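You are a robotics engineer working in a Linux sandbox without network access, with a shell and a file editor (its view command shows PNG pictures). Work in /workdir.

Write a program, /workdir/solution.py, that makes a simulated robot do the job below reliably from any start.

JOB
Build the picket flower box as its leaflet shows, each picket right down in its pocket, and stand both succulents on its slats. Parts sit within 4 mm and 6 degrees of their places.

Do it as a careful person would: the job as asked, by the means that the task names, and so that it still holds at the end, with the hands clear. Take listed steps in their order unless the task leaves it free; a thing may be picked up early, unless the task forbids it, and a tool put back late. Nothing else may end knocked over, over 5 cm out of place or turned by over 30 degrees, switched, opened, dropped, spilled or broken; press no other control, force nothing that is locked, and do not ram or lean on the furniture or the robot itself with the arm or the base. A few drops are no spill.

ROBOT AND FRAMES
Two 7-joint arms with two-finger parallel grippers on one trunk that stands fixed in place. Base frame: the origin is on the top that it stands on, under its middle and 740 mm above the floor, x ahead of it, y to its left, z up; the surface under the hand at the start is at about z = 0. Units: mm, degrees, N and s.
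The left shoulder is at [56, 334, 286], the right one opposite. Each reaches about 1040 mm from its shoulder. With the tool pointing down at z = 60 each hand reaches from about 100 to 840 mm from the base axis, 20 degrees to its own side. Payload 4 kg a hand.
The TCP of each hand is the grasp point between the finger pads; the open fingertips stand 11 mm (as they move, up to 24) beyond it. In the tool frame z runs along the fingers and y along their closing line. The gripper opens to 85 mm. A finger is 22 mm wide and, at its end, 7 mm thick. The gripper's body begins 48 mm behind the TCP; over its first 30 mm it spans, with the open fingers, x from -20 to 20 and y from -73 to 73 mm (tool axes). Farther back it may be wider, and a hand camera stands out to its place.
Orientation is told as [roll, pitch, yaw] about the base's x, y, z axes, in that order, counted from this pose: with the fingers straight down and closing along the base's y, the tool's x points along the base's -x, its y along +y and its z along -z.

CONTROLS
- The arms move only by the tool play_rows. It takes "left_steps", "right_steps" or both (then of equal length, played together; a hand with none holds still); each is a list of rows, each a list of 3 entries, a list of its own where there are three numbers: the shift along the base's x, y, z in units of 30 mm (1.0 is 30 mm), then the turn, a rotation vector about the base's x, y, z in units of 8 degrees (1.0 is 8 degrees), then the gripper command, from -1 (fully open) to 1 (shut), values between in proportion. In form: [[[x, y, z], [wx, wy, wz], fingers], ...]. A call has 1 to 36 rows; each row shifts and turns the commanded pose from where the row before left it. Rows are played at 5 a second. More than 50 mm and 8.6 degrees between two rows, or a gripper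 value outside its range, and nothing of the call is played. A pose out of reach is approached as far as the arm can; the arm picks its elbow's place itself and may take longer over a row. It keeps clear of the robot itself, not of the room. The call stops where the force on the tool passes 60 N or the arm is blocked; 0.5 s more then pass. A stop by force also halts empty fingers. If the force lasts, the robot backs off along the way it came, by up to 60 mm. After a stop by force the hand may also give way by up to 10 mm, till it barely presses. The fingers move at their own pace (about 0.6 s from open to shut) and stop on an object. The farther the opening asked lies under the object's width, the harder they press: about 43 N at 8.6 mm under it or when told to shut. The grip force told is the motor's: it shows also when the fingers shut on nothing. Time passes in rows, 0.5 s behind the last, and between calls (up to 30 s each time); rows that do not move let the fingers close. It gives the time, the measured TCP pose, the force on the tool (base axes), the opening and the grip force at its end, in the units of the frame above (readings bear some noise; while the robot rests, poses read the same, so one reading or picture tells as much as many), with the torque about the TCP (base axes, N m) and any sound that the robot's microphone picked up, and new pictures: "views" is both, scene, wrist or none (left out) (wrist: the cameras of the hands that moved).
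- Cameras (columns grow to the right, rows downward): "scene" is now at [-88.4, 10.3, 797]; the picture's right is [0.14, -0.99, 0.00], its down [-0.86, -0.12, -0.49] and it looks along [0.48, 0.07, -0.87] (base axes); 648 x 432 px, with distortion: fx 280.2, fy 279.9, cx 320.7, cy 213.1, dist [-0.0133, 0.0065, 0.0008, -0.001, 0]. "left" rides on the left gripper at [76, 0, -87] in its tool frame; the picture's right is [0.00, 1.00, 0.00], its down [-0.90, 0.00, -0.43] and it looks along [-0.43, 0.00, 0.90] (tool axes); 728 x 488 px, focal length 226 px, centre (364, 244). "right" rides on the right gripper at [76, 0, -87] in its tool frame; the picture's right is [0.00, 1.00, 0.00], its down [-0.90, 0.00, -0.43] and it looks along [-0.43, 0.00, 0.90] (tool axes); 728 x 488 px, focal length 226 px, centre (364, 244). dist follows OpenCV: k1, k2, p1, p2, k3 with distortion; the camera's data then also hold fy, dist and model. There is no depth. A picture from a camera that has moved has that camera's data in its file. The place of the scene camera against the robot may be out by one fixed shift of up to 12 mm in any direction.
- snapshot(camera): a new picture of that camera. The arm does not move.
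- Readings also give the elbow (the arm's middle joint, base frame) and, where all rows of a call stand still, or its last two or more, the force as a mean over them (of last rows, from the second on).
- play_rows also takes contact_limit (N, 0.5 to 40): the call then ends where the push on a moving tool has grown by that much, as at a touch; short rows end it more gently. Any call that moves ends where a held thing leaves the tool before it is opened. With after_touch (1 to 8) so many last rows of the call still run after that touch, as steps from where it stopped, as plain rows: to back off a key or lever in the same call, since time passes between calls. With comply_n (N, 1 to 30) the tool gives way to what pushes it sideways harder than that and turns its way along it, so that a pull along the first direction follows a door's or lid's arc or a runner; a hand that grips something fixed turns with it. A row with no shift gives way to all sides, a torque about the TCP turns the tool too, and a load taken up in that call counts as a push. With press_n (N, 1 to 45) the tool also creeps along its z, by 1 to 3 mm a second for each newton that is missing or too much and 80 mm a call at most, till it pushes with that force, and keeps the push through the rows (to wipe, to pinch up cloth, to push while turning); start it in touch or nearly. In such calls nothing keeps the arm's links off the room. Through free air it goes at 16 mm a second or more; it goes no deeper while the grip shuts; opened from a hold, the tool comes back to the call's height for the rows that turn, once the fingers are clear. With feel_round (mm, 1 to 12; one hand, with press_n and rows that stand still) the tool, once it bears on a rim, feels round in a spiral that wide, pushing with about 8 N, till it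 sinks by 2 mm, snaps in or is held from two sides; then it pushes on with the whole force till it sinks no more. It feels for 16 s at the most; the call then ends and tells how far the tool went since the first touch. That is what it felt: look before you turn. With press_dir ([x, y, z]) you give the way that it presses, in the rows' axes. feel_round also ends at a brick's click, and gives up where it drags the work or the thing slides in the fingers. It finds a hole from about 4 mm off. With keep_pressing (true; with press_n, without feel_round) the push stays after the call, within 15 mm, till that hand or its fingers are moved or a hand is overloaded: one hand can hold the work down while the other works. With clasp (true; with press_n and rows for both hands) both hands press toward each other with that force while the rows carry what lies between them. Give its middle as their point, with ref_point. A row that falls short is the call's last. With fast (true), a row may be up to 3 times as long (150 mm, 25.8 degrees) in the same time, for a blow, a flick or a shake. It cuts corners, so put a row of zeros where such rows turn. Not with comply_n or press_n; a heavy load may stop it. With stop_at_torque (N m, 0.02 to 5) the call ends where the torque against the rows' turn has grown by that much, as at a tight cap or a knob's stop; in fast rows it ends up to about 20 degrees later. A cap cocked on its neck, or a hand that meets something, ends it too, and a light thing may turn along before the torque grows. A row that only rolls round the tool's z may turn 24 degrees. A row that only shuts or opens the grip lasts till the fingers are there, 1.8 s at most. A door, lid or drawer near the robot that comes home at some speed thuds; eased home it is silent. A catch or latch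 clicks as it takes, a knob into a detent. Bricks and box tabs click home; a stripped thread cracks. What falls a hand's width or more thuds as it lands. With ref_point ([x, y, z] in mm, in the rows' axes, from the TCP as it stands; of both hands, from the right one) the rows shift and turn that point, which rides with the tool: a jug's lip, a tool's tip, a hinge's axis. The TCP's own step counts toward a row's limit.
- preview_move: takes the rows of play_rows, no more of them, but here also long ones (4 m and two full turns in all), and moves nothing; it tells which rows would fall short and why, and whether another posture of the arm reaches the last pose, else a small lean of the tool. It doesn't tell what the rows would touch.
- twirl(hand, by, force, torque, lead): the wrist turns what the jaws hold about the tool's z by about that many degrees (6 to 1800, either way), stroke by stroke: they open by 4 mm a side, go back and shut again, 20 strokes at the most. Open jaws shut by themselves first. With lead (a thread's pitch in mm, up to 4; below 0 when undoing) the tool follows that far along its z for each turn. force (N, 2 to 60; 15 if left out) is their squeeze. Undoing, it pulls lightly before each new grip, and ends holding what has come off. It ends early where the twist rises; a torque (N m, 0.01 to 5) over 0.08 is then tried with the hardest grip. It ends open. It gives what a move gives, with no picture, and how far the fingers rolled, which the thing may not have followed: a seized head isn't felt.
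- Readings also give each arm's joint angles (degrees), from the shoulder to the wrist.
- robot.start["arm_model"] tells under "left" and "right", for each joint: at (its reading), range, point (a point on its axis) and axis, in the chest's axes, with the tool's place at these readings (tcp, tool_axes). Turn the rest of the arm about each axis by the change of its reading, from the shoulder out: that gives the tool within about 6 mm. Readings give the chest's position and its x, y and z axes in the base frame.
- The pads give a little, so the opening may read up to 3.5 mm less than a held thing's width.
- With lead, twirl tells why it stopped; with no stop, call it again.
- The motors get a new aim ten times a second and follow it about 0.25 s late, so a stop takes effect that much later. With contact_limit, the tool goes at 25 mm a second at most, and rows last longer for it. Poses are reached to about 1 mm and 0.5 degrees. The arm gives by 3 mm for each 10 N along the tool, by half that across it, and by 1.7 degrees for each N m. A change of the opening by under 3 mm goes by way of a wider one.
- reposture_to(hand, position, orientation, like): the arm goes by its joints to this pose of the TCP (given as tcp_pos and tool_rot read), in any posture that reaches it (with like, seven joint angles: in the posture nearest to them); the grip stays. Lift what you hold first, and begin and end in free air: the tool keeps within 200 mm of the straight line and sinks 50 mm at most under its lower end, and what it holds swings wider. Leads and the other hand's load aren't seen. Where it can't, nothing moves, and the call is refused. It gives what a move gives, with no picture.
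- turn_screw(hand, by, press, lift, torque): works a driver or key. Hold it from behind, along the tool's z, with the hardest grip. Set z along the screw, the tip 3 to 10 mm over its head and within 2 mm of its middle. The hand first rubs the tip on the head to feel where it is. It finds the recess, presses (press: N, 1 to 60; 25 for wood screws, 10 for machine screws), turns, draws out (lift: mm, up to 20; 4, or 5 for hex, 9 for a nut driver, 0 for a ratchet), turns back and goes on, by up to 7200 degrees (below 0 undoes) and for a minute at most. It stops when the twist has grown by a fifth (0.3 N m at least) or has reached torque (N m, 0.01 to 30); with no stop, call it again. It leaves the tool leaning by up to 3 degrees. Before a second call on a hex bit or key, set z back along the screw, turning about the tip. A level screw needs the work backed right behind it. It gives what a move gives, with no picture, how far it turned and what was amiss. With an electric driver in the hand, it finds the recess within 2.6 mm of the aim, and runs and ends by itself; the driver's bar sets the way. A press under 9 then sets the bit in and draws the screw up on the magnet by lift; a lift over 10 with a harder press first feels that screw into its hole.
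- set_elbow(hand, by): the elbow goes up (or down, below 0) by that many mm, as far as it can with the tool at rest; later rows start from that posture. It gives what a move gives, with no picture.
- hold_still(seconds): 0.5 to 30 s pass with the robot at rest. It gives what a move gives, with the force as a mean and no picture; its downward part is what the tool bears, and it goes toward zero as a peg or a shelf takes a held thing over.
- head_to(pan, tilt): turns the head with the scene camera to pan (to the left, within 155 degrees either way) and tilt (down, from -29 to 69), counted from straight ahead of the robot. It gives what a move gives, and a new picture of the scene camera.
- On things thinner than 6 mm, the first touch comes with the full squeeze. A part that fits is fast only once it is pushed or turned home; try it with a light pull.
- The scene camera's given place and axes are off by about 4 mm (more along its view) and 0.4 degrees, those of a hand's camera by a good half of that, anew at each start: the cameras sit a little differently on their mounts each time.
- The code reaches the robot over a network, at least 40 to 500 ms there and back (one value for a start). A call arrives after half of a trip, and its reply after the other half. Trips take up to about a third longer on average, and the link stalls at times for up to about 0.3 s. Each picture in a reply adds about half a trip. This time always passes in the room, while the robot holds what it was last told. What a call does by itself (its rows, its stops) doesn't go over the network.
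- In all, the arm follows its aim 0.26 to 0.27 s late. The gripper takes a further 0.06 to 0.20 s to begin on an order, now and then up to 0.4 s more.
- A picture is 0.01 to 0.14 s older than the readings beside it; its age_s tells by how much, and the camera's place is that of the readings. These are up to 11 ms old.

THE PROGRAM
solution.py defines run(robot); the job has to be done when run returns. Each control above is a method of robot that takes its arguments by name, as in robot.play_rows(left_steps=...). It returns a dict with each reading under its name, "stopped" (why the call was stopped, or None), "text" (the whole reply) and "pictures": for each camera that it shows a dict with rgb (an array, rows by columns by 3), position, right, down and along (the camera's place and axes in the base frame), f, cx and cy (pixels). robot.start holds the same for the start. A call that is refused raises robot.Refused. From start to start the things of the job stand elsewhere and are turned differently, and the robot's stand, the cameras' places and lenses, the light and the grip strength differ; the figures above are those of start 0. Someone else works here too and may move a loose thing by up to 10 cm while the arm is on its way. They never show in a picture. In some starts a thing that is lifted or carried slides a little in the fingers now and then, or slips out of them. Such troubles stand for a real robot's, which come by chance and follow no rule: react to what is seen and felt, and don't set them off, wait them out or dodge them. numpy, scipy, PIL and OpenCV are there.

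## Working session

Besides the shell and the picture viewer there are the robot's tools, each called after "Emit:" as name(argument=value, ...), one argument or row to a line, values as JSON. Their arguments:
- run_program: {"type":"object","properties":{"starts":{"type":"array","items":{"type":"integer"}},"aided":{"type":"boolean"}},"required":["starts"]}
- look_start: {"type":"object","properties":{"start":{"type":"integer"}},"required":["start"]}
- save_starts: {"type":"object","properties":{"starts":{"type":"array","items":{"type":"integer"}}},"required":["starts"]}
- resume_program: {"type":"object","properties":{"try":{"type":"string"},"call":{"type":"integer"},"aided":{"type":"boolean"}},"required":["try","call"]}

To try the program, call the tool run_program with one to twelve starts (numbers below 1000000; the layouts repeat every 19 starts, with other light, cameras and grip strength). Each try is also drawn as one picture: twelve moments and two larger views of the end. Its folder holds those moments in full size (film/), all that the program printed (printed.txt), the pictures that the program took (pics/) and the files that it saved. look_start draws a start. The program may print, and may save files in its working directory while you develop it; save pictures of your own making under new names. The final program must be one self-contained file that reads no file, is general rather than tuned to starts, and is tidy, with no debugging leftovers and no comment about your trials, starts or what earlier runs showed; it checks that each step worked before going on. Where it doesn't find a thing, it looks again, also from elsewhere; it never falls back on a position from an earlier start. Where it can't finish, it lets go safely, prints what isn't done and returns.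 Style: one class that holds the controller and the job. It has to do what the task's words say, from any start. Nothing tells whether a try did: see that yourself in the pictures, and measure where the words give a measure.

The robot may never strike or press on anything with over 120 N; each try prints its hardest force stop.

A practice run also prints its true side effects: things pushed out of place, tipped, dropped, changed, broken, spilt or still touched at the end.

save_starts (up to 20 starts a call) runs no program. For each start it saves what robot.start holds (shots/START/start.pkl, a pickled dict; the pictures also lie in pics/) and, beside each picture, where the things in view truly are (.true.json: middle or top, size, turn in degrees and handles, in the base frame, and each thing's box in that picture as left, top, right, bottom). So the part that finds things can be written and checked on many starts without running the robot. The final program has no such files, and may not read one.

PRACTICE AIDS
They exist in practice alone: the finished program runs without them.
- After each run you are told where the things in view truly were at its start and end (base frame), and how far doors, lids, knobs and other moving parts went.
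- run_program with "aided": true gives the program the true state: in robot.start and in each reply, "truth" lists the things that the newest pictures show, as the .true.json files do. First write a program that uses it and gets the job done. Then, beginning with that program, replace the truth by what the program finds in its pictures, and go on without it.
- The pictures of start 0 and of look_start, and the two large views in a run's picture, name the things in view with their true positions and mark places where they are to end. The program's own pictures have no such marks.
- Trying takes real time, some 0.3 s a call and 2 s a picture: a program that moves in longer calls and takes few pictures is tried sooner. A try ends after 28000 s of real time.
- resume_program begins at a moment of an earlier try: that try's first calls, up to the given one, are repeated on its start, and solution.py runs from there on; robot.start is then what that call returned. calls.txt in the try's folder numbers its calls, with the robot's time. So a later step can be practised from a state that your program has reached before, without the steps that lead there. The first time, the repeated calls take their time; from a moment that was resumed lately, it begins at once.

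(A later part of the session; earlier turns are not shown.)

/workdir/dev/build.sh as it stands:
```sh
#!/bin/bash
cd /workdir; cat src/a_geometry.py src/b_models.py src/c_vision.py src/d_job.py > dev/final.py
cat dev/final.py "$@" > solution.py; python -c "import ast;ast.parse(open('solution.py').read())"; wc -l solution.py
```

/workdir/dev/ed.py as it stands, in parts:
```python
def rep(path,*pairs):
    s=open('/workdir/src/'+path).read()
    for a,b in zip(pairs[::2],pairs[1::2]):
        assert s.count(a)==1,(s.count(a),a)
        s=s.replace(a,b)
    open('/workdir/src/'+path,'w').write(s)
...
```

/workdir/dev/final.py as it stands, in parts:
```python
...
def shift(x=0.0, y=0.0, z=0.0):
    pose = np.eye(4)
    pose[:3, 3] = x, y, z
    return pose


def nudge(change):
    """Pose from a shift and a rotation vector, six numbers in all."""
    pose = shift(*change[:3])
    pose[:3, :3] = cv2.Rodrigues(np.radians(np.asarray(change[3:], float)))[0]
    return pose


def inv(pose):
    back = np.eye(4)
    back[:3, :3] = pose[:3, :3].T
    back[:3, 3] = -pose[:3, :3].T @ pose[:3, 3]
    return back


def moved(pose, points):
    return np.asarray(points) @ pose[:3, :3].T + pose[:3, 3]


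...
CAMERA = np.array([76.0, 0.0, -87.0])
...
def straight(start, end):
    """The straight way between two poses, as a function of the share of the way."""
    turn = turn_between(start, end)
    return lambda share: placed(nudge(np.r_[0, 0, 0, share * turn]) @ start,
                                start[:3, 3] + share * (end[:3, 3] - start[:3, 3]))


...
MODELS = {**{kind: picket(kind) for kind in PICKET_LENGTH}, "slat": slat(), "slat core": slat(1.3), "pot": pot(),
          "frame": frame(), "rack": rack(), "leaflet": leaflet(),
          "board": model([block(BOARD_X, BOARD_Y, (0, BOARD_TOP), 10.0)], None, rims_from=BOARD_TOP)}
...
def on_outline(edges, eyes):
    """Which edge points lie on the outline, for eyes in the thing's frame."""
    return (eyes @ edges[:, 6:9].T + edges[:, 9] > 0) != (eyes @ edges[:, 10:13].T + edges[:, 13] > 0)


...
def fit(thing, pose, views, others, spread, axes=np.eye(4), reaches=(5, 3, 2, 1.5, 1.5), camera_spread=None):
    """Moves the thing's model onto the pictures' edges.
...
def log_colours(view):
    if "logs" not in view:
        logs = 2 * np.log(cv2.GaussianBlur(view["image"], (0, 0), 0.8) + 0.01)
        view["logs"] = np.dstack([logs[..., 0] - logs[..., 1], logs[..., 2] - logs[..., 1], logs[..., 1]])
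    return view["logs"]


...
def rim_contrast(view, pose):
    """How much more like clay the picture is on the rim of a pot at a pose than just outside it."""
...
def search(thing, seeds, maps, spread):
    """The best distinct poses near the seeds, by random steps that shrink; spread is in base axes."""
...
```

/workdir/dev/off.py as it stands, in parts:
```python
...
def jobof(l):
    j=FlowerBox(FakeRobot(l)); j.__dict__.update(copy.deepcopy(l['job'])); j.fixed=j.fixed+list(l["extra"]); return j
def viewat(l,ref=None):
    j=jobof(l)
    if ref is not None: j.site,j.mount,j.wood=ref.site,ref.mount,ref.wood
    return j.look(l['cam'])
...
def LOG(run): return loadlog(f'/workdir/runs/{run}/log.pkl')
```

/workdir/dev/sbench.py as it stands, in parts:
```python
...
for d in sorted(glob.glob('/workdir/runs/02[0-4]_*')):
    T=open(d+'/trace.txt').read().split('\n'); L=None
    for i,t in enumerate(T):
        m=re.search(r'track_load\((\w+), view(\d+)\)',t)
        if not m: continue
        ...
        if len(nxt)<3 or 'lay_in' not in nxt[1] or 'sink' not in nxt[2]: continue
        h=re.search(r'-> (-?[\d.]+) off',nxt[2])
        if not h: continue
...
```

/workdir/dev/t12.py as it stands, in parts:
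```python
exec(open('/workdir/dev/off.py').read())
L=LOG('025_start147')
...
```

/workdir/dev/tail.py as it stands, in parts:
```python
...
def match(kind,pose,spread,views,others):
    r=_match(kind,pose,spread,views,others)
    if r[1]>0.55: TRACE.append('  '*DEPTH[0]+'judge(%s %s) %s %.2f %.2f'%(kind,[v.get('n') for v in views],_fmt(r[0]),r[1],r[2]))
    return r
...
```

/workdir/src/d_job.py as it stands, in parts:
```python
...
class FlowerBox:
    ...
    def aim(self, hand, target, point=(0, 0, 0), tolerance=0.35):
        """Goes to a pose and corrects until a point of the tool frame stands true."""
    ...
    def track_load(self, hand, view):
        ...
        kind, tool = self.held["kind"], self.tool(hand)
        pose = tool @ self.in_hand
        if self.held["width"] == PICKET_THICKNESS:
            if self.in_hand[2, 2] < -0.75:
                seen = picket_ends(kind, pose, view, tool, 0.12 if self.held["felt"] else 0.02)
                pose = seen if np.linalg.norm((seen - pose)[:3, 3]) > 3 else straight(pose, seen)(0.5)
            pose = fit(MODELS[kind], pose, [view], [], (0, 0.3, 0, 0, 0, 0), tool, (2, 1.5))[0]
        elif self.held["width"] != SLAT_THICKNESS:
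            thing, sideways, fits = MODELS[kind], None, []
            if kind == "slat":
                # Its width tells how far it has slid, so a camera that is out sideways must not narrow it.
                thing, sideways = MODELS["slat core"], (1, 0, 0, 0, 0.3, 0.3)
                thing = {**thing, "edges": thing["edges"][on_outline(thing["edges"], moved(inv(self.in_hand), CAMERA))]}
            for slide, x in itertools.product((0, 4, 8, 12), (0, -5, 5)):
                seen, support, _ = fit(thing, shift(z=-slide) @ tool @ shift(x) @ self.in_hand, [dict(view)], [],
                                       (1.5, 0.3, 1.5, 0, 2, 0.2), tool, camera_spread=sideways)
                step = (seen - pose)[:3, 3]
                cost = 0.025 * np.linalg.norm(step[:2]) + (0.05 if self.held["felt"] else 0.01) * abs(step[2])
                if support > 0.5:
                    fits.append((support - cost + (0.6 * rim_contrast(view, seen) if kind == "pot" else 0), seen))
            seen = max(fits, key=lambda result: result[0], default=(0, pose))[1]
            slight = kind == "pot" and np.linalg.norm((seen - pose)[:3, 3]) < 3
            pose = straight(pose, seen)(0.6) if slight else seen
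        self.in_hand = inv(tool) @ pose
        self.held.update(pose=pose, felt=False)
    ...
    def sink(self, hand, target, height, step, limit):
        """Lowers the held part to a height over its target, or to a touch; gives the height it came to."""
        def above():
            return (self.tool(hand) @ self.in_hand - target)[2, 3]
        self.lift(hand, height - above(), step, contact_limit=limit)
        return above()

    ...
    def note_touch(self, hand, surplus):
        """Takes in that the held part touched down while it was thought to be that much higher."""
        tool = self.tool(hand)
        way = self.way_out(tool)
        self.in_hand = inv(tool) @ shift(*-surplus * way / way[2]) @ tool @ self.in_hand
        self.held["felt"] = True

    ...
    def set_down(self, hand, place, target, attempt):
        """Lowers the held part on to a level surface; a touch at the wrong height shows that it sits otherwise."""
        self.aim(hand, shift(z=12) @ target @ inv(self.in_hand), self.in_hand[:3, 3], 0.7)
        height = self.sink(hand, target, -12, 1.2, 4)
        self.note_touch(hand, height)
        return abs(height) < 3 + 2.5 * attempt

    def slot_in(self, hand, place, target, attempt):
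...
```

View /workdir/dev/v.png

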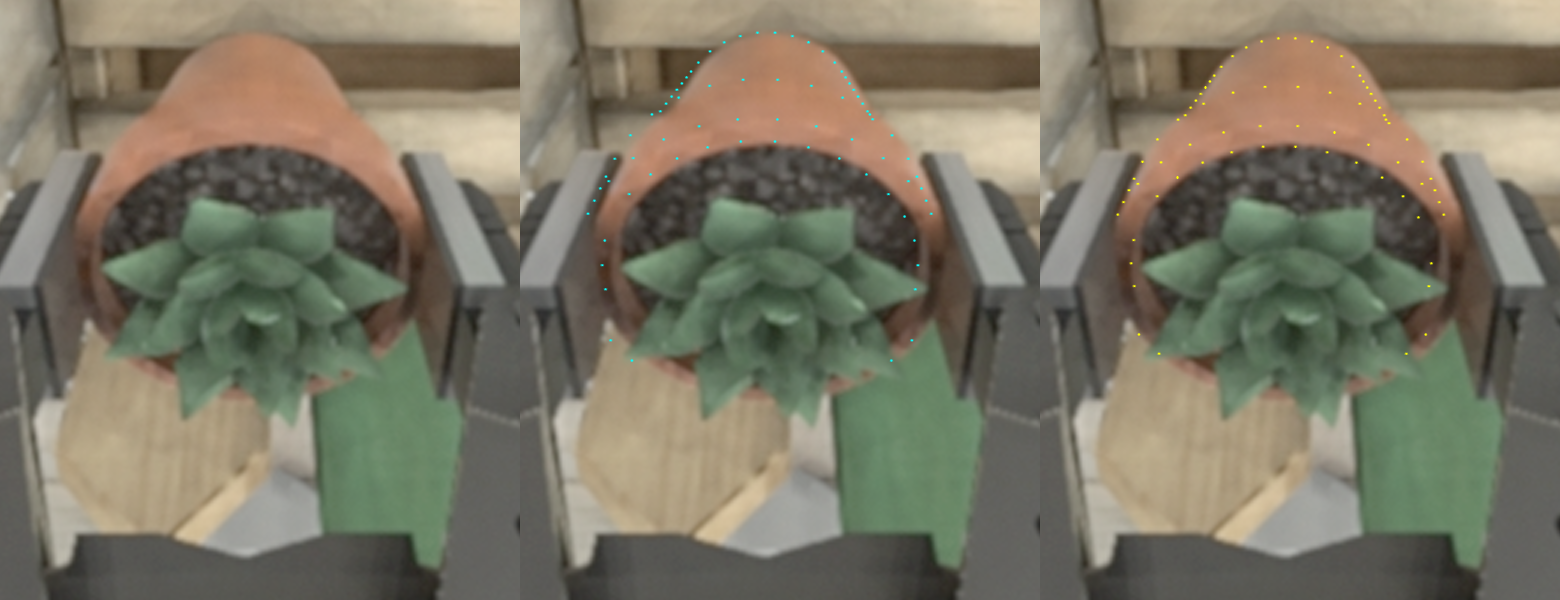

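```bash
cd /workdir; cat > dev/pbench.py <<'E'
exec(open('/workdir/dev/off.py').read())
import re,glob
def track(j,hand,view,cam):
    tool=j.tool(hand); pose=tool@j.in_hand; fits=[]
    for slide,x in itertools.product((0,4,8,12),(0,-5,5)):
        seen,support,_=fit(MODELS['pot'],shift(z=-slide)@tool@shift(x)@j.in_hand,[dict(view)],[],(1.5,0.3,1.5,0,2,0.2),tool,camera_spread=cam)
        step=(seen-pose)[:3,3]
        cost=0.025*np.linalg.norm(step[:2])+(0.05 if j.held['felt'] else 0.01)*abs(step[2])
        if support>0.5: fits.append((support-cost+0.6*rim_contrast(view,seen),seen,support))
    b=max(fits,key=lambda r:r[0],default=(0,pose,0)); seen=b[1]
    return (straight(pose,seen)(0.6) if np.linalg.norm((seen-pose)[:3,3])<3 else seen),b[2]
R=[]
for d in sorted(glob.glob('/workdir/runs/02[0-5]_*'))[int(sys.argv[1])::2]:
    T=open(d+'/trace.txt').read().split('\n'); L=None; kind=None
    for i,t in enumerate(T):
        m=re.search(r'put\(\w+, seat\((\w+)',t)
        if m: kind=m.group(1)
        m=re.search(r'track_load\((\w+), view(\d+)\)',t)
        if not m or kind!='pot': continue
        nxt=[x for x in T[i+1:i+8] if 'sink' in x][:1]
        h=nxt and re.search(r'-> (-?[\d.]+) off',nxt[0])
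        if not h: continue
        L=L or LOG(d.split('/')[-1]); l=L[int(m.group(2))]
        after=nudge(np.array([float(x) for x in re.findall(r'-?[\d.]+',t.split('->')[1].replace('None',''))[:6]]))
        j=jobof(l); v=viewat(l); hand=l['cam']; tool=j.tool(hand); log_colours(v)
        truth=(tool@after)[2,3]-float(h.group(1))
        r=[track(j,hand,v,c) for c in (None,(1,0,0,0,0.3,0.3))]
        e=[p[2,3]-truth for p,_ in r]; R.append(e+[s for _,s in r])
        if max(map(abs,e))>2.5 or np.linalg.norm((r[0][0]-r[1][0])[:2,3])>1.5:
            print(d[-12:],m.group(2),'felt' if j.held['felt'] else '','dz %.1f %.1f'%tuple(e),'dxy',[(p-tool@j.in_hand)[:2,3].round(1).tolist() for p,_ in r],'%.2f %.2f'%(r[0][1],r[1][1]))
R=np.array(R); print(len(R),np.abs(R).mean(0),(np.abs(R[:,:2])>2.5).sum(0))
E
(python3 dev/pbench.py 0 > dev/p0.txt &  python3 dev/pbench.py 1 > dev/p1.txt; wait); cat dev/p0.txt dev/p1.txt | cut -c1-150
```

```text
/020_start83 50  dz 12.7 12.1 dxy [[-0.2, 0.0], [-0.2, 0.1]] 0.85 0.83
021_start107 59  dz -0.7 -0.3 dxy [[-0.3, 4.6], [-0.0, 1.0]] 0.64 0.83
022_start102 51  dz 11.7 11.7 dxy [[0.3, -0.1], [0.3, -0.2]] 0.86 0.88
022_start106 51  dz 7.4 15.0 dxy [[2.3, -0.0], [4.5, -0.1]] 0.71 0.66
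024_start121 74  dz 12.9 12.9 dxy [[0.0, 0.0], [0.1, -0.0]] 0.82 0.90
025_start135 61  dz 5.8 8.9 dxy [[-0.5, 0.1], [-0.1, 0.0]] 0.84 0.84
025_start139 47  dz 5.6 5.7 dxy [[0.2, -0.0], [0.3, -0.0]] 0.84 0.83
025_start145 59  dz -1.7 -0.1 dxy [[-4.1, -0.1], [-0.7, -0.0]] 0.67 0.82
86 [1.07 1.18 0.82 0.85] [6 6]
/020_start94 51  dz 11.3 8.8 dxy [[0.0, 0.0], [0.0, -3.7]] 0.00 0.53
025_start140 67  dz 12.2 12.3 dxy [[-0.1, 0.1], [-0.1, 0.1]] 0.76 0.76
025_start147 54  dz -4.5 0.3 dxy [[-3.0, -0.0], [0.0, -0.1]] 0.56 0.80
025_start147 55 felt dz -4.6 -3.4 dxy [[0.3, -0.1], [1.4, -0.0]] 0.56 0.58
025_start147 64  dz -8.6 0.0 dxy [[-3.9, -0.1], [0.0, -0.1]] 0.51 0.80
025_start147 65 felt dz -4.7 0.2 dxy [[1.0, 0.0], [4.1, -0.1]] 0.58 0.83
025_start147 74  dz -4.6 0.2 dxy [[-3.3, -0.0], [-0.2, -0.1]] 0.51 0.78
025_start147 75 felt dz -4.3 -2.4 dxy [[-0.0, -0.1], [1.4, -0.1]] 0.57 0.72
025_start147 84  dz -4.5 0.2 dxy [[-1.8, -0.2], [0.2, -0.1]] 0.61 0.77
025_start147 85 felt dz -4.1 -3.4 dxy [[-0.2, -0.2], [0.7, -0.0]] 0.55 0.62
025_start147 94  dz -8.1 0.2 dxy [[-3.6, -0.0], [0.1, -0.1]] 0.53 0.79
025_start147 95 felt dz -5.0 -3.1 dxy [[0.6, -0.1], [1.9, -0.1]] 0.56 0.56
025_start147 104  dz -3.3 -0.2 dxy [[0.7, 0.1], [-0.4, -0.1]] 0.51 0.73
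88 [1.24 0.71 0.77 0.83] [13  5]
```

```bash
cd /workdir; python3 - <<'E'
import sys; sys.path.insert(0,'/workdir/dev')
from ed import *
rep('d_job.py','''            thing, sideways, fits = MODELS[kind], None, []
            if kind == "slat":
                # Its width tells how far it has slid, so a camera that is out sideways must not narrow it.
                thing, sideways = MODELS["slat core"], (1, 0, 0, 0, 0.3, 0.3)
                thing = {**thing, "edges": thing["edges"][on_outline(thing["edges"], moved(inv(self.in_hand), CAMERA))]}
            for slide, x in itertools.product((0, 4, 8, 12), (0, -5, 5)):
                seen, support, _ = fit(thing, shift(z=-slide) @ tool @ shift(x) @ self.in_hand, [dict(view)], [],
                                       (1.5, 0.3, 1.5, 0, 2, 0.2), tool, camera_spread=sideways)
''','''            thing, fits = MODELS["slat core" if kind == "slat" else kind], []
            if kind == "slat":
                thing = {**thing, "edges": thing["edges"][on_outline(thing["edges"], moved(inv(self.in_hand), CAMERA))]}
            for slide, x in itertools.product((0, 4, 8, 12), (0, -5, 5)):
                # The pads centre the part, so what it seems to be off sideways is the camera's error.
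                seen, support, _ = fit(thing, shift(z=-slide) @ tool @ shift(x) @ self.in_hand, [dict(view)], [],
                                       (1.5, 0.3, 1.5, 0, 2, 0.2), tool, camera_spread=(1, 0, 0, 0, 0.3, 0.3))
''','''        self.aim(hand, shift(z=12) @ target @ inv(self.in_hand), self.in_hand[:3, 3], 0.7)
        height = self.sink(hand, target, -12, 1.2, 4)
        self.note_touch(hand, height)
        return abs(height) < 3 + 2.5 * attempt
''','''        for start in (12, 4):
            self.aim(hand, shift(z=start) @ target @ inv(self.in_hand), self.in_hand[:3, 3], 0.7)
            height = self.sink(hand, target, -12, 1.2, 4)
            self.note_touch(hand, height)
            if abs(height) > 3 + 2.5 * attempt:
                return False
            if np.linalg.norm((self.tool(hand) @ self.in_hand - target)[:2, 3]) < 1.6:
                break
        return True
''')
E
dev/build.sh dev/tail.py; awk 'length>120' dev/final.py | wc -l; cp src/*.py dev/src_v3/
```

```text
1966 solution.py
0
```

Emit:
run_program(
  starts=[129,136,147,141,142,143,144,146,148,149,150,151],
)

```text
start 129: the program ran to its end; ended at 1351 s after 569 calls; force stops 0; side effects: none; picture: runs/028_start129/film.png
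truly, at the start (base frame, mm): pot slat middle [280.0, 245.0, 19.0], turned 0.0 degrees; potted succulent middle [188.0, -406.0, 48.0], turned 99.0 degrees; pot slat middle [280.0, 185.0, 19.0], turned 0.0 degrees; potted succulent middle [367.0, -372.0, 48.0], turned 180.0 degrees; tall green picket middle [426.0, 105.0, 97.0], turned -90.0 degrees; tall green picket middle [426.0, -305.0, 97.0], turned -90.0 degrees; bare pine picket middle [368.0, 105.0, 83.0], turned -90.0 degrees; bare pine picket middle [368.0, -305.0, 83.0], turned -90.0 degrees; bare pine picket middle [252.0, 105.0, 83.0], turned -90.0 degrees; bare pine picket middle [310.0, -305.0, 83.0], turned -90.0 degrees; short white picket middle [194.0, 105.0, 70.0], turned -90.0 degrees; short white picket middle [310.0, 105.0, 70.0], turned -90.0 degrees; short white picket middle [194.0, -305.0, 70.0], turned -90.0 degrees; short white picket middle [252.0, -305.0, 70.0], turned -90.0 degrees; flower box leaflet middle [591.0, -127.0, 133.0], turned -89.0 degrees; flower box frame middle [265.0, -100.0, 43.0], turned -90.0 degrees
truly, at the end (base frame, mm): pot slat middle [243.0, -102.0, 73.0], turned -90.0 degrees; potted succulent middle [266.0, -141.0, 116.0], turned 55.0 degrees; pot slat middle [290.0, -102.0, 73.0], turned 90.0 degrees; potted succulent middle [267.0, -60.0, 116.0], turned 170.0 degrees; tall green picket middle [196.0, -101.0, 107.0], turned -90.0 degrees; tall green picket middle [335.0, -101.0, 107.0], turned 90.0 degrees; bare pine picket middle [335.0, -43.0, 93.0], turned -90.0 degrees; bare pine picket middle [335.0, -160.0, 93.0], turned 90.0 degrees; bare pine picket middle [197.0, -160.0, 93.0], turned -90.0 degrees; bare pine picket middle [197.0, -41.0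, 93.0], turned -90.0 degrees; short white picket middle [296.0, -2.0, 80.0], turned -180.0 degrees; short white picket middle [236.0, -2.0, 80.0], turned 0.0 degrees; short white picket middle [296.0, -198.0, 80.0], turned 0.0 degrees; short white picket middle [237.0, -199.0, 80.0], turned 0.0 degrees
 491 pick(move(left <white [ -71.3 -204.6 12. 0.6 -0. 90.2] S> cost 52 grip [ 0. -0. 94. -0. -180. -0.] open 30/30 to [ 29.3 -98.3
calls 569 clock 1350.4 probes 28

start 136: the program ran to its end; ended at 1267 s after 499 calls; force stops 0; side effects: none; picture: runs/028_start136/film.png
truly, at the start (base frame, mm): pot slat middle [280.0, 345.0, 19.0], turned 0.0 degrees; potted succulent middle [207.0, -341.0, 48.0], turned -111.0 degrees; pot slat middle [280.0, 285.0, 19.0], turned 0.0 degrees; potted succulent middle [381.0, -308.0, 48.0], turned -95.0 degrees; tall green picket middle [426.0, 205.0, 97.0], turned -90.0 degrees; tall green picket middle [426.0, -205.0, 97.0], turned -90.0 degrees; bare pine picket middle [368.0, 205.0, 83.0], turned -90.0 degrees; bare pine picket middle [368.0, -205.0, 83.0], turned -90.0 degrees; bare pine picket middle [252.0, 205.0, 83.0], turned -90.0 degrees; bare pine picket middle [310.0, -205.0, 83.0], turned -90.0 degrees; short white picket middle [194.0, 205.0, 70.0], turned -90.0 degrees; short white picket middle [310.0, 205.0, 70.0], turned -90.0 degrees; short white picket middle [194.0, -205.0, 70.0], turned -90.0 degrees; short white picket middle [252.0, -205.0, 70.0], turned -90.0 degrees; flower box leaflet middle [591.0, -28.0, 133.0], turned -87.0 degrees; picket board middle [310.0, 0.0, 19.0], turned -90.0 degrees
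truly, at the end (base frame, mm): pot slat middle [242.0, -1.0, 73.0], turned -90.0 degrees; potted succulent middle [264.0, -41.0, 116.0], turned -111.0 degrees; pot slat middle [288.0, -1.0, 73.0], turned 90.0 degrees; potted succulent middle [265.0, 41.0, 116.0], turned -95.0 degrees; tall green picket middle [333.0, 0.0, 107.0], turned 90.0 degrees; tall green picket middle [195.0, 0.0, 107.0], turned -90.0 degrees; bare pine picket middle [333.0, 58.0, 93.0], turned 90.0 degrees; bare pine picket middle [333.0, -59.0, 93.0], turned 90.0 degrees; bare pine picket middle [195.0, 59.0, 93.0], turned -90.0 degrees; bare pine picket middle [196.0, -58.0, 93.0], turned -91.0 degrees; short white picket middle [235.0, 98.0, 80.0], turned -180.0 degrees; short white picket middle [295.0, 98.0, 80.0], turned 180.0 degrees; short white picket middle [236.0, -98.0, 80.0], turned 0.0 degrees; short white picket middle [295.0, -98.0, 80.0], turned -1.0 degrees

calls 499 clock 1266.6 probes 19

start 147: the program ran to its end; ended at 1194 s after 489 calls; force stops 0; side effects: none; picture: runs/028_start147/film.png
truly, at the start (base frame, mm): pot slat middle [330.0, 295.0, 19.0], turned 0.0 degrees; potted succulent middle [162.0, -227.0, 27.0], turned -136.0 degrees; pot slat middle [330.0, 235.0, 19.0], turned 0.0 degrees; potted succulent middle [390.0, -365.0, 48.0], turned -10.0 degrees; tall green picket middle [476.0, 155.0, 97.0], turned -90.0 degrees; tall green picket middle [476.0, -255.0, 97.0], turned -90.0 degrees; bare pine picket middle [418.0, 155.0, 83.0], turned -90.0 degrees; bare pine picket middle [418.0, -255.0, 83.0], turned -90.0 degrees; bare pine picket middle [302.0, 155.0, 83.0], turned -90.0 degrees; bare pine picket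 middle [360.0, -255.0, 83.0], turned -90.0 degrees; short white picket middle [244.0, 155.0, 70.0], turned -90.0 degrees; short white picket middle [360.0, 155.0, 70.0], turned -90.0 degrees; short white picket middle [244.0, -255.0, 70.0], turned -90.0 degrees; short white picket middle [302.0, -255.0, 70.0], turned -90.0 degrees; flower box leaflet middle [651.0, -17.0, 133.0], turned -88.0 degrees; picket board middle [360.0, -50.0, 19.0], turned -90.0 degrees
truly, at the end (base frame, mm): pot slat middle [292.0, -49.0, 73.0], turned -90.0 degrees; potted succulent middle [315.0, -89.0, 116.0], turned 154.0 degrees; pot slat middle [339.0, -49.0, 73.0], turned 90.0 degrees; potted succulent middle [316.0, -11.0, 116.0], turned -55.0 degrees; tall green picket middle [247.0, -50.0, 107.0], turned -90.0 degrees; tall green picket middle [384.0, -50.0, 107.0], turned 90.0 degrees; bare pine picket middle [384.0, 10.0, 93.0], turned 90.0 degrees; bare pine picket middle [247.0, -108.0, 93.0], turned 90.0 degrees; bare pine picket middle [247.0, 10.0, 93.0], turned 90.0 degrees; bare pine picket middle [385.0, -108.0, 93.0], turned -90.0 degrees; short white picket middle [345.0, 48.0, 80.0], turned -180.0 degrees; short white picket middle [287.0, 48.0, 80.0], turned 0.0 degrees; short white picket middle [345.0, -148.0, 80.0], turned 0.0 degrees; short white picket middle [287.0, -148.0, 80.0], turned 0.0 degrees
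 137 is_seated(<slat [-23. 0. 66. 0. -0. -90.] S seated>, [view20]) -> False 
 140 is_seated(<slat [-23. 0. 66. 0. -0. -90.] S seated>, [view21]) -> False 
 143 is_seated(<slat [-23. 0. 66. 0. -0. -90.] S seated>, [view22]) -> False 
 143 hunt(<slat [-23. 0. 66. 0. -0. -90.] S LOST>) -> None <slat [-23.8 0.6 66. -0.1 -1.6 90. ] S> cpu14
 430 detour(<pot [-123. -194.9 19.6 -97.9 27. 118.8] L>, seat(pot [ 0. -40. 80.])) -> move(left <pot [-123. -194.9 19.6 -97.9 27. 
 448 detour(<pot [-172. 43.5 19.6 -59.8 61.9 72.6] L>, seat(pot [ 0. -40. 80.])) -> move(right <pot [-172. 43.5 19.6 -59.8 61.9 72
calls 489 clock 1194.0 probes 21

start 141: the program ran to its end; ended at 1046 s after 415 calls; force stops 0; side effects: none; picture: runs/028_start141/film.png
truly, at the start (base frame, mm): pot slat middle [280.0, 345.0, 19.0], turned 0.0 degrees; potted succulent middle [200.0, -297.0, 48.0], turned -55.0 degrees; pot slat middle [280.0, 285.0, 19.0], turned 0.0 degrees; potted succulent middle [384.0, -322.0, 48.0], turned 149.0 degrees; tall green picket middle [426.0, 205.0, 97.0], turned -90.0 degrees; tall green picket middle [426.0, -205.0, 97.0], turned -90.0 degrees; bare pine picket middle [368.0, 205.0, 83.0], turned -90.0 degrees; bare pine picket middle [368.0, -205.0, 83.0], turned -90.0 degrees; bare pine picket middle [252.0, 205.0, 83.0], turned -90.0 degrees; bare pine picket middle [310.0, -205.0, 83.0], turned -90.0 degrees; short white picket middle [194.0, 205.0, 70.0], turned -90.0 degrees; short white picket middle [310.0, 205.0, 70.0], turned -90.0 degrees; short white picket middle [194.0, -205.0, 70.0], turned -90.0 degrees; short white picket middle [252.0, -205.0, 70.0], turned -90.0 degrees; flower box frame middle [265.0, 0.0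, 43.0], turned -90.0 degrees; flower box leaflet middle [580.0, 0.0, 133.0], turned -90.0 degrees
truly, at the end (base frame, mm): pot slat middle [242.0, -1.0, 73.0], turned -90.0 degrees; potted succulent middle [267.0, 39.0, 116.0], turned -56.0 degrees; pot slat middle [288.0, 1.0, 73.0], turned 90.0 degrees; potted succulent middle [266.0, -41.0, 116.0], turned 118.0 degrees; tall green picket middle [334.0, 0.0, 107.0], turned 90.0 degrees; tall green picket middle [196.0, -1.0, 107.0], turned 90.0 degrees; bare pine picket middle [334.0, 59.0, 93.0], turned -90.0 degrees; bare pine picket middle [334.0, -59.0, 93.0], turned 90.0 degrees; bare pine picket middle [196.0, 58.0, 93.0], turned -90.0 degrees; bare pine picket middle [197.0, -60.0, 93.0], turned 90.0 degrees; short white picket middle [236.0, 97.0, 80.0], turned -180.0 degrees; short white picket middle [295.0, 98.0, 80.0], turned 0.0 degrees; short white picket middle [236.0, -98.0, 80.0], turned 0.0 degrees; short white picket middle [295.0, -98.0, 80.0], turned 0.0 degrees

calls 415 clock 1045.6 probes 14

start 142: the program ran to its end; ended at 1290 s after 522 calls; force stops 0; side effects: none; picture: runs/028_start142/film.png
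truly, at the start (base frame, mm): pot slat middle [330.0, 245.0, 19.0], turned 0.0 degrees; potted succulent middle [270.0, -470.0, 48.0], turned -78.0 degrees; pot slat middle [330.0, 185.0, 19.0], turned 0.0 degrees; potted succulent middle [407.0, -426.0, 48.0], turned -29.0 degrees; tall green picket middle [476.0, 105.0, 97.0], turned -90.0 degrees; tall green picket middle [476.0, -305.0, 97.0], turned -90.0 degrees; bare pine picket middle [418.0, 105.0, 83.0], turned -90.0 degrees; bare pine picket middle [418.0, -305.0, 83.0], turned -90.0 degrees; bare pine picket middle [302.0, 105.0, 83.0], turned -90.0 degrees; bare pine picket middle [360.0, -305.0, 83.0], turned -90.0 degrees; short white picket middle [244.0, 105.0, 70.0], turned -90.0 degrees; short white picket middle [360.0, 105.0, 70.0], turned -90.0 degrees; short white picket middle [244.0, -305.0, 70.0], turned -90.0 degrees; short white picket middle [302.0, -305.0, 70.0], turned -90.0 degrees; flower box leaflet middle [640.0, -71.0, 133.0], turned -88.0 degrees; flower box frame middle [315.0, -100.0, 43.0], turned -90.0 degrees
truly, at the end (base frame, mm): pot slat middle [339.0, -99.0, 73.0], turned 90.0 degrees; potted succulent middle [315.0, -141.0, 116.0], turned -18.0 degrees; pot slat middle [292.0, -101.0, 73.0], turned -90.0 degrees; potted succulent middle [314.0, -61.0, 116.0], turned 121.0 degrees; tall green picket middle [246.0, -100.0, 107.0], turned 90.0 degrees; tall green picket middle [385.0, -100.0, 107.0], turned 90.0 degrees; bare pine picket middle [247.0, -42.0, 93.0], turned -90.0 degrees; bare pine picket middle [383.0, -159.0, 93.0], turned 90.0 degrees; bare pine picket middle [384.0, -41.0, 93.0], turned -90.0 degrees; bare pine picket middle [247.0, -158.0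, 93.0], turned 90.0 degrees; short white picket middle [344.0, -1.0, 80.0], turned 0.0 degrees; short white picket middle [286.0, -1.0, 80.0], turned -180.0 degrees; short white picket middle [287.0, -197.0, 80.0], turned 0.0 degrees; short white picket middle [345.0, -198.0, 80.0], turned 0.0 degrees
46 STOP stopped in row 9 (right hand): the held thing left the tool; the commanded pose is now the
46 travel RAISED the part slipped out of the fingers
 48 hunt(<slat [ 16.8 286.3 159.6 -0. -0. -0.1] L LOST>) -> None <slat [ 16.3 300.9 12. 0. 0. -1. ] L> cpu16
 63 detour(<slat [ 16.3 300.9 12. 0. 0. -1. ] L>, seat(slat [23. 0. 66.])) -> move(left <slat [ 16.3 300.9 12. 0. 0. -1. ] L> cost
68 pick RAISED the fingers met something on the way down
 70 hunt(<slat [ 14.8 300.9 12. 0. 0. -0.9] L LOST>) -> None <slat [ 16.3 301.1 12. 0. 0. -0.9] L> cpu15
 82 detour(<slat [ 16.3 301.1 12. 0. 0. -0.9] L>, seat(slat [23. 0. 66.])) -> move(left <slat [ 16.3 301.1 12. 0. 0. -0.9] L> cost
calls 522 clock 1289.2 probes 17

start 143: the program ran to its end; ended at 970 s after 401 calls; force stops 0; side effects: none; picture: runs/028_start143/film.png
truly, at the start (base frame, mm): pot slat middle [330.0, 345.0, 19.0], turned 0.0 degrees; potted succulent middle [278.0, -366.0, 48.0], turned -79.0 degrees; pot slat middle [330.0, 285.0, 19.0], turned 0.0 degrees; potted succulent middle [413.0, -344.0, 48.0], turned 117.0 degrees; tall green picket middle [476.0, 205.0, 97.0], turned -90.0 degrees; tall green picket middle [476.0, -205.0, 97.0], turned -90.0 degrees; bare pine picket middle [418.0, 205.0, 83.0], turned -90.0 degrees; bare pine picket middle [418.0, -205.0, 83.0], turned -90.0 degrees; bare pine picket middle [302.0, 205.0, 83.0], turned -90.0 degrees;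 bare pine picket middle [360.0, -205.0, 83.0], turned -90.0 degrees; short white picket middle [244.0, 205.0, 70.0], turned -90.0 degrees; short white picket middle [360.0, 205.0, 70.0], turned -90.0 degrees; short white picket middle [244.0, -205.0, 70.0], turned -90.0 degrees; short white picket middle [302.0, -205.0, 70.0], turned -90.0 degrees; flower box frame middle [315.0, 0.0, 43.0], turned -90.0 degrees; picket board middle [360.0, 0.0, 19.0], turned -90.0 degrees
truly, at the end (base frame, mm): pot slat middle [293.0, 2.0, 73.0], turned -90.0 degrees; potted succulent middle [316.0, -39.0, 116.0], turned -34.0 degrees; pot slat middle [339.0, 2.0, 73.0], turned 90.0 degrees; potted succulent middle [315.0, 42.0, 116.0], turned -153.0 degrees; tall green picket middle [384.0, 1.0, 107.0], turned -89.0 degrees; tall green picket middle [246.0, 1.0, 107.0], turned -90.0 degrees; bare pine picket middle [384.0, 60.0, 93.0], turned -90.0 degrees; bare pine picket middle [246.0, -58.0, 93.0], turned -90.0 degrees; bare pine picket middle [246.0, 59.0, 93.0], turned 90.0 degrees; bare pine picket middle [384.0, -57.0, 93.0], turned -90.0 degrees; short white picket middle [344.0, 100.0, 80.0], turned -180.0 degrees; short white picket middle [286.0, 99.0, 80.0], turned 0.0 degrees; short white picket middle [345.0, -98.0, 80.0], turned 0.0 degrees; short white picket middle [286.0, -97.0, 80.0], turned 0.0 degrees

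calls 401 clock 969.5 probes 15

start 144: the program ran to its end; ended at 1044 s after 430 calls; force stops 0; side effects: none; picture: runs/028_start144/film.png
truly, at the start (base frame, mm): pot slat middle [280.0, 395.0, 19.0], turned 0.0 degrees; potted succulent middle [178.0, -294.0, 48.0], turned -24.0 degrees; pot slat middle [280.0, 335.0, 19.0], turned 0.0 degrees; potted succulent middle [397.0, -319.0, 48.0], turned 172.0 degrees; tall green picket middle [426.0, 255.0, 97.0], turned -90.0 degrees; tall green picket middle [426.0, -155.0, 97.0], turned -90.0 degrees; bare pine picket middle [368.0, 255.0, 83.0], turned -90.0 degrees; bare pine picket middle [368.0, -155.0, 83.0], turned -90.0 degrees; bare pine picket middle [252.0, 255.0, 83.0], turned -90.0 degrees; bare pine picket middle [310.0, -155.0, 83.0], turned -90.0 degrees; short white picket middle [194.0, 255.0, 70.0], turned -90.0 degrees; short white picket middle [310.0, 255.0, 70.0], turned -90.0 degrees; short white picket middle [194.0, -155.0, 70.0], turned -90.0 degrees; short white picket middle [252.0, -155.0, 70.0], turned -90.0 degrees; flower box leaflet middle [607.0, 67.0, 133.0], turned -90.0 degrees; flower box frame middle [265.0, 50.0, 43.0], turned -90.0 degrees
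truly, at the end (base frame, mm): pot slat middle [289.0, 51.0, 73.0], turned -90.0 degrees; potted succulent middle [266.0, 12.0, 116.0], turned -6.0 degrees; pot slat middle [243.0, 52.0, 73.0], turned -90.0 degrees; potted succulent middle [266.0, 91.0, 116.0], turned 172.0 degrees; tall green picket middle [335.0, 51.0, 107.0], turned 90.0 degrees; tall green picket middle [196.0, 51.0, 107.0], turned -90.0 degrees; bare pine picket middle [335.0, 109.0, 93.0], turned 90.0 degrees; bare pine picket middle [334.0, -8.0, 93.0], turned 90.0 degrees; bare pine picket middle [197.0, 110.0, 93.0], turned -90.0 degrees; bare pine picket middle [196.0, -8.0, 93.0], turned 90.0 degrees; short white picket middle [237.0, 148.0, 80.0], turned 180.0 degrees; short white picket middle [295.0, 149.0, 80.0], turned 180.0 degrees; short white picket middle [295.0, -47.0, 80.0], turned 0.0 degrees; short white picket middle [237.0, -47.0, 80.0], turned 0.0 degrees
73 travel RAISED the part slipped out of the fingers
 75 hunt(<slat [ 14.3 284.9 180.2 -0. -0. -0.3] L LOST>) -> None <slat [ 12.7 283.7 12. 0. 0. -0.3] L> cpu14
 113 is_seated(<slat [-23. -0. 66. -0. -0. -90.] S seated>, [view20]) -> False 
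calls 430 clock 1044.2 probes 14

start 146: the program ran to its end; ended at 977 s after 410 calls; force stops 0; side effects: none; picture: runs/028_start146/film.png
truly, at the start (base frame, mm): pot slat middle [280.0, 345.0, 19.0], turned 0.0 degrees; potted succulent middle [204.0, -359.0, 48.0], turned 17.0 degrees; pot slat middle [280.0, 285.0, 19.0], turned 0.0 degrees; potted succulent middle [385.0, -348.0, 48.0], turned 5.0 degrees; tall green picket middle [426.0, 205.0, 97.0], turned -90.0 degrees; tall green picket middle [426.0, -205.0, 97.0], turned -90.0 degrees; bare pine picket middle [368.0, 205.0, 83.0], turned -90.0 degrees; bare pine picket middle [368.0, -205.0, 83.0], turned -90.0 degrees; bare pine picket middle [252.0, 205.0, 83.0], turned -90.0 degrees; bare pine picket middle [310.0, -205.0, 83.0], turned -90.0 degrees; short white picket middle [194.0, 205.0, 70.0], turned -90.0 degrees; short white picket middle [310.0, 205.0, 70.0], turned -90.0 degrees; short white picket middle [194.0, -205.0, 70.0], turned -90.0 degrees; short white picket middle [252.0, -205.0, 70.0], turned -90.0 degrees; flower box leaflet middle [591.0, -127.0, 133.0], turned -92.0 degrees; flower box frame middle [265.0, 0.0, 43.0], turned -90.0 degrees
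truly, at the end (base frame, mm): pot slat middle [242.0, -2.0, 73.0], turned -90.0 degrees; potted succulent middle [265.0, -40.0, 116.0], turned 2.0 degrees; pot slat middle [287.0, -1.0, 73.0], turned 90.0 degrees; potted succulent middle [265.0, 38.0, 116.0], turned -39.0 degrees; tall green picket middle [333.0, 0.0, 107.0], turned -90.0 degrees; tall green picket middle [197.0, 0.0, 107.0], turned 90.0 degrees; bare pine picket middle [333.0, 58.0, 93.0], turned -90.0 degrees; bare pine picket middle [334.0, -60.0, 93.0], turned 90.0 degrees; bare pine picket middle [197.0, 58.0, 93.0], turned -90.0 degrees; bare pine picket middle [197.0, -59.0, 93.0], turned -90.0 degrees; short white picket middle [236.0, 97.0, 80.0], turned -180.0 degrees; short white picket middle [294.0, 98.0, 80.0], turned 1.0 degrees; short white picket middle [236.0, -99.0, 80.0], turned 0.0 degrees; short white picket middle [295.0, -98.0, 80.0], turned 0.0 degrees

calls 410 clock 977.3 probes 14

start 148: the program ran to its end; ended at 1046 s after 433 calls; force stops 0; side effects: none; picture: runs/028_start148/film.png
truly, at the start (base frame, mm): pot slat middle [280.0, 245.0, 19.0], turned 0.0 degrees; potted succulent middle [188.0, -406.0, 48.0], turned 99.0 degrees; pot slat middle [280.0, 185.0, 19.0], turned 0.0 degrees; potted succulent middle [367.0, -372.0, 48.0], turned 180.0 degrees; tall green picket middle [426.0, 105.0, 97.0], turned -90.0 degrees; tall green picket middle [426.0, -305.0, 97.0], turned -90.0 degrees; bare pine picket middle [368.0, 105.0, 83.0], turned -90.0 degrees; bare pine picket middle [368.0, -305.0, 83.0], turned -90.0 degrees; bare pine picket middle [252.0, 105.0, 83.0], turned -90.0 degrees; bare pine picket middle [310.0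, -305.0, 83.0], turned -90.0 degrees; short white picket middle [194.0, 105.0, 70.0], turned -90.0 degrees; short white picket middle [310.0, 105.0, 70.0], turned -90.0 degrees; short white picket middle [194.0, -305.0, 70.0], turned -90.0 degrees; short white picket middle [252.0, -305.0, 70.0], turned -90.0 degrees; flower box leaflet middle [591.0, -127.0, 133.0], turned -89.0 degrees; picket board middle [310.0, -100.0, 19.0], turned -90.0 degrees
truly, at the end (base frame, mm): pot slat middle [243.0, -99.0, 73.0], turned -90.0 degrees; potted succulent middle [266.0, -139.0, 116.0], turned 55.0 degrees; pot slat middle [290.0, -99.0, 73.0], turned 90.0 degrees; potted succulent middle [267.0, -59.0, 116.0], turned -60.0 degrees; tall green picket middle [197.0, -100.0, 107.0], turned -90.0 degrees; tall green picket middle [335.0, -99.0, 107.0], turned 90.0 degrees; bare pine picket middle [197.0, -158.0, 93.0], turned 90.0 degrees; bare pine picket middle [335.0, -157.0, 93.0], turned 90.0 degrees; bare pine picket middle [334.0, -41.0, 93.0], turned -90.0 degrees; bare pine picket middle [197.0, -41.0, 93.0], turned 90.0 degrees; short white picket middle [237.0, -1.0, 80.0], turned -180.0 degrees; short white picket middle [295.0, -1.0, 80.0], turned 180.0 degrees; short white picket middle [295.0, -198.0, 80.0], turned 0.0 degrees; short white picket middle [237.0, -198.0, 80.0], turned 0.0 degrees

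calls 433 clock 1046.2 probes 18

start 149: the program ran to its end; ended at 1270 s after 500 calls; force stops 0; side effects: none; picture: runs/028_start149/film.png
truly, at the start (base frame, mm): pot slat middle [330.0, 395.0, 19.0], turned 0.0 degrees; potted succulent middle [150.0, -277.0, 26.0], turned 93.0 degrees; pot slat middle [330.0, 335.0, 19.0], turned 0.0 degrees; potted succulent middle [377.0, -367.0, 26.0], turned -4.0 degrees; tall green picket middle [476.0, 255.0, 97.0], turned -90.0 degrees; tall green picket middle [476.0, -155.0, 97.0], turned -90.0 degrees; bare pine picket middle [418.0, 255.0, 83.0], turned -90.0 degrees; bare pine picket middle [418.0, -155.0, 83.0], turned -90.0 degrees; bare pine picket middle [302.0, 255.0, 83.0], turned -90.0 degrees; bare pine picket middle [360.0, -155.0, 83.0], turned -90.0 degrees; short white picket middle [244.0, 255.0, 70.0], turned -90.0 degrees; short white picket middle [360.0, 255.0, 70.0], turned -90.0 degrees; short white picket middle [244.0, -155.0, 70.0], turned -90.0 degrees; short white picket middle [302.0, -155.0, 70.0], turned -90.0 degrees; flower box leaflet middle [647.0, 18.0, 133.0], turned -90.0 degrees; picket board middle [360.0, 50.0, 19.0], turned -90.0 degrees
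truly, at the end (base frame, mm): pot slat middle [339.0, 50.0, 73.0], turned 90.0 degrees; potted succulent middle [316.0, 11.0, 116.0], turned -56.0 degrees; pot slat middle [293.0, 50.0, 73.0], turned 90.0 degrees; potted succulent middle [314.0, 91.0, 116.0], turned -102.0 degrees; tall green picket middle [385.0, 51.0, 107.0], turned -90.0 degrees; tall green picket middle [247.0, 51.0, 107.0], turned -90.0 degrees; bare pine picket middle [384.0, 109.0, 93.0], turned 90.0 degrees; bare pine picket middle [247.0, -9.0, 93.0], turned 90.0 degrees; bare pine picket middle [247.0, 108.0, 93.0], turned 90.0 degrees; bare pine picket middle [385.0, -8.0, 93.0], turned 91.0 degrees; short white picket middle [346.0, -48.0, 80.0], turned -180.0 degrees; short white picket middle [287.0, 148.0, 80.0], turned 0.0 degrees; short white picket middle [346.0, 149.0, 80.0], turned 0.0 degrees; short white picket middle [287.0, -49.0, 80.0], turned 0.0 degrees
47 STOP stopped in row 17 (left hand): the held thing left the tool; the commanded pose is now the
47 travel RAISED the part slipped out of the fingers
 47 hunt(<slat [ 22.3 33. 200.8 -0.2 -0.1 -89.3] L LOST>) -> None <slat [128.3 117.7 27.8 13.6 4. -48.9] T> cpu13
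 82 detour(<slat [ 15.2 285. 12. 0. 0. 0.3] L>, seat(slat [-23. 0. 66.])) -> move(left <slat [ 15.2 285. 12. 0. 0. 0.3] L> cost 15
237 STOP stopped in row 12 (left hand): the held thing left the tool; the commanded pose is now the
237 travel RAISED the part slipped out of the fingers
 237 hunt(<pine [100.2 57.8 215.1 -0.1 -0.1 89.6] S LOST>) -> None <pine [103.3 68. 36.4 -56.6 -58.9 -75.4] T> cpu16
 249 detour(<pine [103.3 68. 36.4 -56.6 -58.9 -75.4] T>, seat(pine [68.8 58.6 22. ])) -> move(left <pine [103.3 68. 36.4 -56.6 -58
 448 detour(<pot [-131.3 -330.9 19.6 -111.9 5.1 135.7] L>, seat(pot [ 0. -40. 80.])) -> move(left <pot [-131.3 -330.9 19.6 -111.9 
calls 500 clock 1269.8 probes 17

start 150: the program ran to its end; ended at 1241 s after 484 calls; force stops 0; side effects: none; picture: runs/028_start150/film.png
truly, at the start (base frame, mm): pot slat middle [330.0, 345.0, 19.0], turned 0.0 degrees; potted succulent middle [265.0, -280.0, 48.0], turned -101.0 degrees; pot slat middle [340.0, 270.0, 19.0], turned 175.0 degrees; potted succulent middle [427.0, -318.0, 48.0], turned 107.0 degrees; tall green picket middle [476.0, 205.0, 97.0], turned -90.0 degrees; tall green picket middle [476.0, -205.0, 97.0], turned -90.0 degrees; bare pine picket middle [418.0, 205.0, 83.0], turned -90.0 degrees; bare pine picket middle [418.0, -205.0, 83.0], turned -90.0 degrees; bare pine picket middle [302.0, 205.0, 83.0], turned -90.0 degrees; bare pine picket middle [360.0, -205.0, 83.0], turned -90.0 degrees; short white picket middle [244.0, 205.0, 70.0], turned -90.0 degrees; short white picket middle [360.0, 205.0, 70.0], turned -90.0 degrees; short white picket middle [244.0, -205.0, 70.0], turned -90.0 degrees; short white picket middle [302.0, -205.0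, 70.0], turned -90.0 degrees; flower box leaflet middle [639.0, -98.0, 133.0], turned -91.0 degrees; flower box frame middle [315.0, 0.0, 43.0], turned -90.0 degrees
truly, at the end (base frame, mm): pot slat middle [339.0, 2.0, 73.0], turned -90.0 degrees; potted succulent middle [316.0, 40.0, 116.0], turned -101.0 degrees; pot slat middle [292.0, 1.0, 73.0], turned 90.0 degrees; potted succulent middle [316.0, -39.0, 116.0], turned -162.0 degrees; tall green picket middle [383.0, 1.0, 107.0], turned 90.0 degrees; tall green picket middle [247.0, 1.0, 107.0], turned 90.0 degrees; bare pine picket middle [384.0, 60.0, 93.0], turned 90.0 degrees; bare pine picket middle [246.0, -58.0, 93.0], turned 90.0 degrees; bare pine picket middle [246.0, 60.0, 93.0], turned 90.0 degrees; bare pine picket middle [384.0, -58.0, 93.0], turned -90.0 degrees; short white picket middle [345.0, 99.0, 80.0], turned -180.0 degrees; short white picket middle [285.0, 99.0, 80.0], turned 180.0 degrees; short white picket middle [344.0, -97.0, 80.0], turned 0.0 degrees; short white picket middle [286.0, -98.0, 80.0], turned 0.0 degrees
 37 pick(move(left <slat [ 14.8 345.3 12. 0. 0. -0.1] L> cost 145 grip [ 2.2 -0. 28.3 -179. -0. 18.8] open 46/37 to [ 23. 0. 66. 0
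 40 hunt(<slat [-37.8 339.6 12. 0. 0. 0.8] L LOST>) -> None <slat [-35.9 339.4 12. 0. 0. 0.7] L> cpu15
 78 detour(<slat [ 24.7 269.8 12. 0. 0. -4.5] L>, seat(slat [-23. 0. 66.])) -> None cpu4
 78 settle(<slat [ 24.7 269.8 12. 0. 0. -4.5] L>) -> False 
 78 drag(<slat [ 24.7 269.8 12. 0. 0. -4.5] L>) -> None <slat [ 24.7 269.8 12. 0. 0. -4.5] L LOST>
 84 hunt(<slat [ 24.7 269.8 12. 0. 0. -4.5] L LOST>) -> None <slat [ 46.1 306.6 12. 0. 0. -3.6] L> cpu15
calls 484 clock 1240.7 probes 18

start 151: the program ran to its end; ended at 1514 s after 635 calls; force stops 0; side effects: none; picture: runs/028_start151/film.png
truly, at the start (base frame, mm): pot slat middle [330.0, 345.0, 19.0], turned 0.0 degrees; potted succulent middle [146.0, -369.0, 26.0], turned -136.0 degrees; pot slat middle [330.0, 285.0, 19.0], turned 0.0 degrees; potted succulent middle [401.0, -286.0, 48.0], turned -25.0 degrees; tall green picket middle [476.0, 205.0, 97.0], turned -90.0 degrees; tall green picket middle [476.0, -205.0, 97.0], turned -90.0 degrees; bare pine picket middle [418.0, 205.0, 83.0], turned -90.0 degrees; bare pine picket middle [418.0, -205.0, 83.0], turned -90.0 degrees; bare pine picket middle [302.0, 205.0, 83.0], turned -90.0 degrees; bare pine picket middle [360.0, -205.0, 83.0], turned -90.0 degrees; short white picket middle [244.0, 205.0, 70.0], turned -90.0 degrees; short white picket middle [360.0, 205.0, 70.0], turned -90.0 degrees; short white picket middle [244.0, -205.0, 70.0], turned -90.0 degrees; short white picket middle [302.0, -205.0, 70.0], turned -90.0 degrees; flower box frame middle [315.0, 0.0, 43.0], turned -90.0 degrees; picket board middle [360.0, 0.0, 19.0], turned -90.0 degrees
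truly, at the end (base frame, mm): pot slat middle [292.0, 2.0, 73.0], turned -90.0 degrees; potted succulent middle [316.0, -38.0, 116.0], turned -133.0 degrees; pot slat middle [339.0, 1.0, 73.0], turned 90.0 degrees; potted succulent middle [316.0, 42.0, 116.0], turned -4.0 degrees; tall green picket middle [384.0, 1.0, 107.0], turned 90.0 degrees; tall green picket middle [247.0, 1.0, 107.0], turned 90.0 degrees; bare pine picket middle [385.0, 60.0, 93.0], turned -90.0 degrees; bare pine picket middle [247.0, -57.0, 93.0], turned 90.0 degrees; bare pine picket middle [247.0, 60.0, 93.0], turned -90.0 degrees; bare pine picket middle [384.0, -58.0, 93.0], turned -90.0 degrees; short white picket middle [346.0, 100.0, 80.0], turned 180.0 degrees; short white picket middle [287.0, 99.0, 80.0], turned 0.0 degrees; short white picket middle [344.0, -97.0, 80.0], turned 0.0 degrees; short white picket middle [287.0, -97.0, 80.0], turned 0.0 degrees
 483 is_seated(<pot [ 0. 40. 80. 0. 0. 120.] R seated>, [view55]) -> False 
 486 detour(<pot [-134.4 -370.8 19.6 -113.2 2.5 137.4] L>, seat(pot [ 0. -40. 80.])) -> move(right <pot [-134.4 -370.8 19.6 -113.2
 509 detour(<pot [-121.2 -513.3 19.6 -61.3 61. 74.4] L>, seat(pot [ 0. -40. 80.])) -> move(left <pot [-121.2 -513.3 19.6 -61.3 61.
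 554 is_seated(<pot [ 0. -40. 80. 0. -0. -75.] R seated>, [view65]) -> False 
 557 is_seated(<pot [ 0. -40. 80. 0. -0. -75.] R seated>, [view66]) -> False 
 560 is_seated(<pot [ 0. -40. 80. 0. -0. -75.] R seated>, [view67]) -> False 
 560 hunt(<pot [ 0. -40. 80. 0. -0. -75.] R LOST>) -> None <pot [ 3. -38.3 80. 0. 0. 0. ] R> cpu25
 593 is_seated(<pot [ 0. 40. 80. 0. 0. 120.] R seated>, [view75]) -> False 
 596 is_seated(<pot [ 0. 40. 80. 0. 0. 120.] R seated>, [view76]) -> False 
 599 is_seated(<pot [ 0. 40. 80. 0. 0. 120.] R seated>, [view77]) -> False 
 599 hunt(<pot [ 0. 40. 80. 0. 0. 120.] R LOST>) -> None <pot [ 1.8 42. 80. 0. 0. 0. ] R> cpu23
calls 635 clock 1513.3 probes 25
```

```bash
cd /workdir; grep -H '!!' runs/028*/trace.txt | grep -viE stopped | cut -c1-200 | head -5; for s in 129 136 147 151; do echo "== $s"; grep -E "^ *[0-9]+ (put|track_load)\(" runs/028_start$s/trace.txt | awk '/put\(/{if(n>1)print p, "attempts", n; p=$1" "$2" "$3" "$4" "$5; n=0; next}{n++}END{if(n>1)print p,"attempts",n}'; done
```

```text
runs/028_start144/trace.txt:        !! 73 play_rows ['heard: thud']
== 129
45 put(right, seat(slat [23. 0. attempts 9
165 put(right, seat(slat [-23. 0. attempts 7
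== 136
49 put(right, seat(slat [23. 0. attempts 3
102 put(left, seat(slat [-23. 0. attempts 3
191 put(right, seat(green [-68.8 0. attempts 2
== 147
45 put(right, seat(slat [23. 0. attempts 6
== 151
48 put(right, seat(slat [23. 0. attempts 3
345 put(right, seat(white [-29.3 -98.3 attempts 6
```

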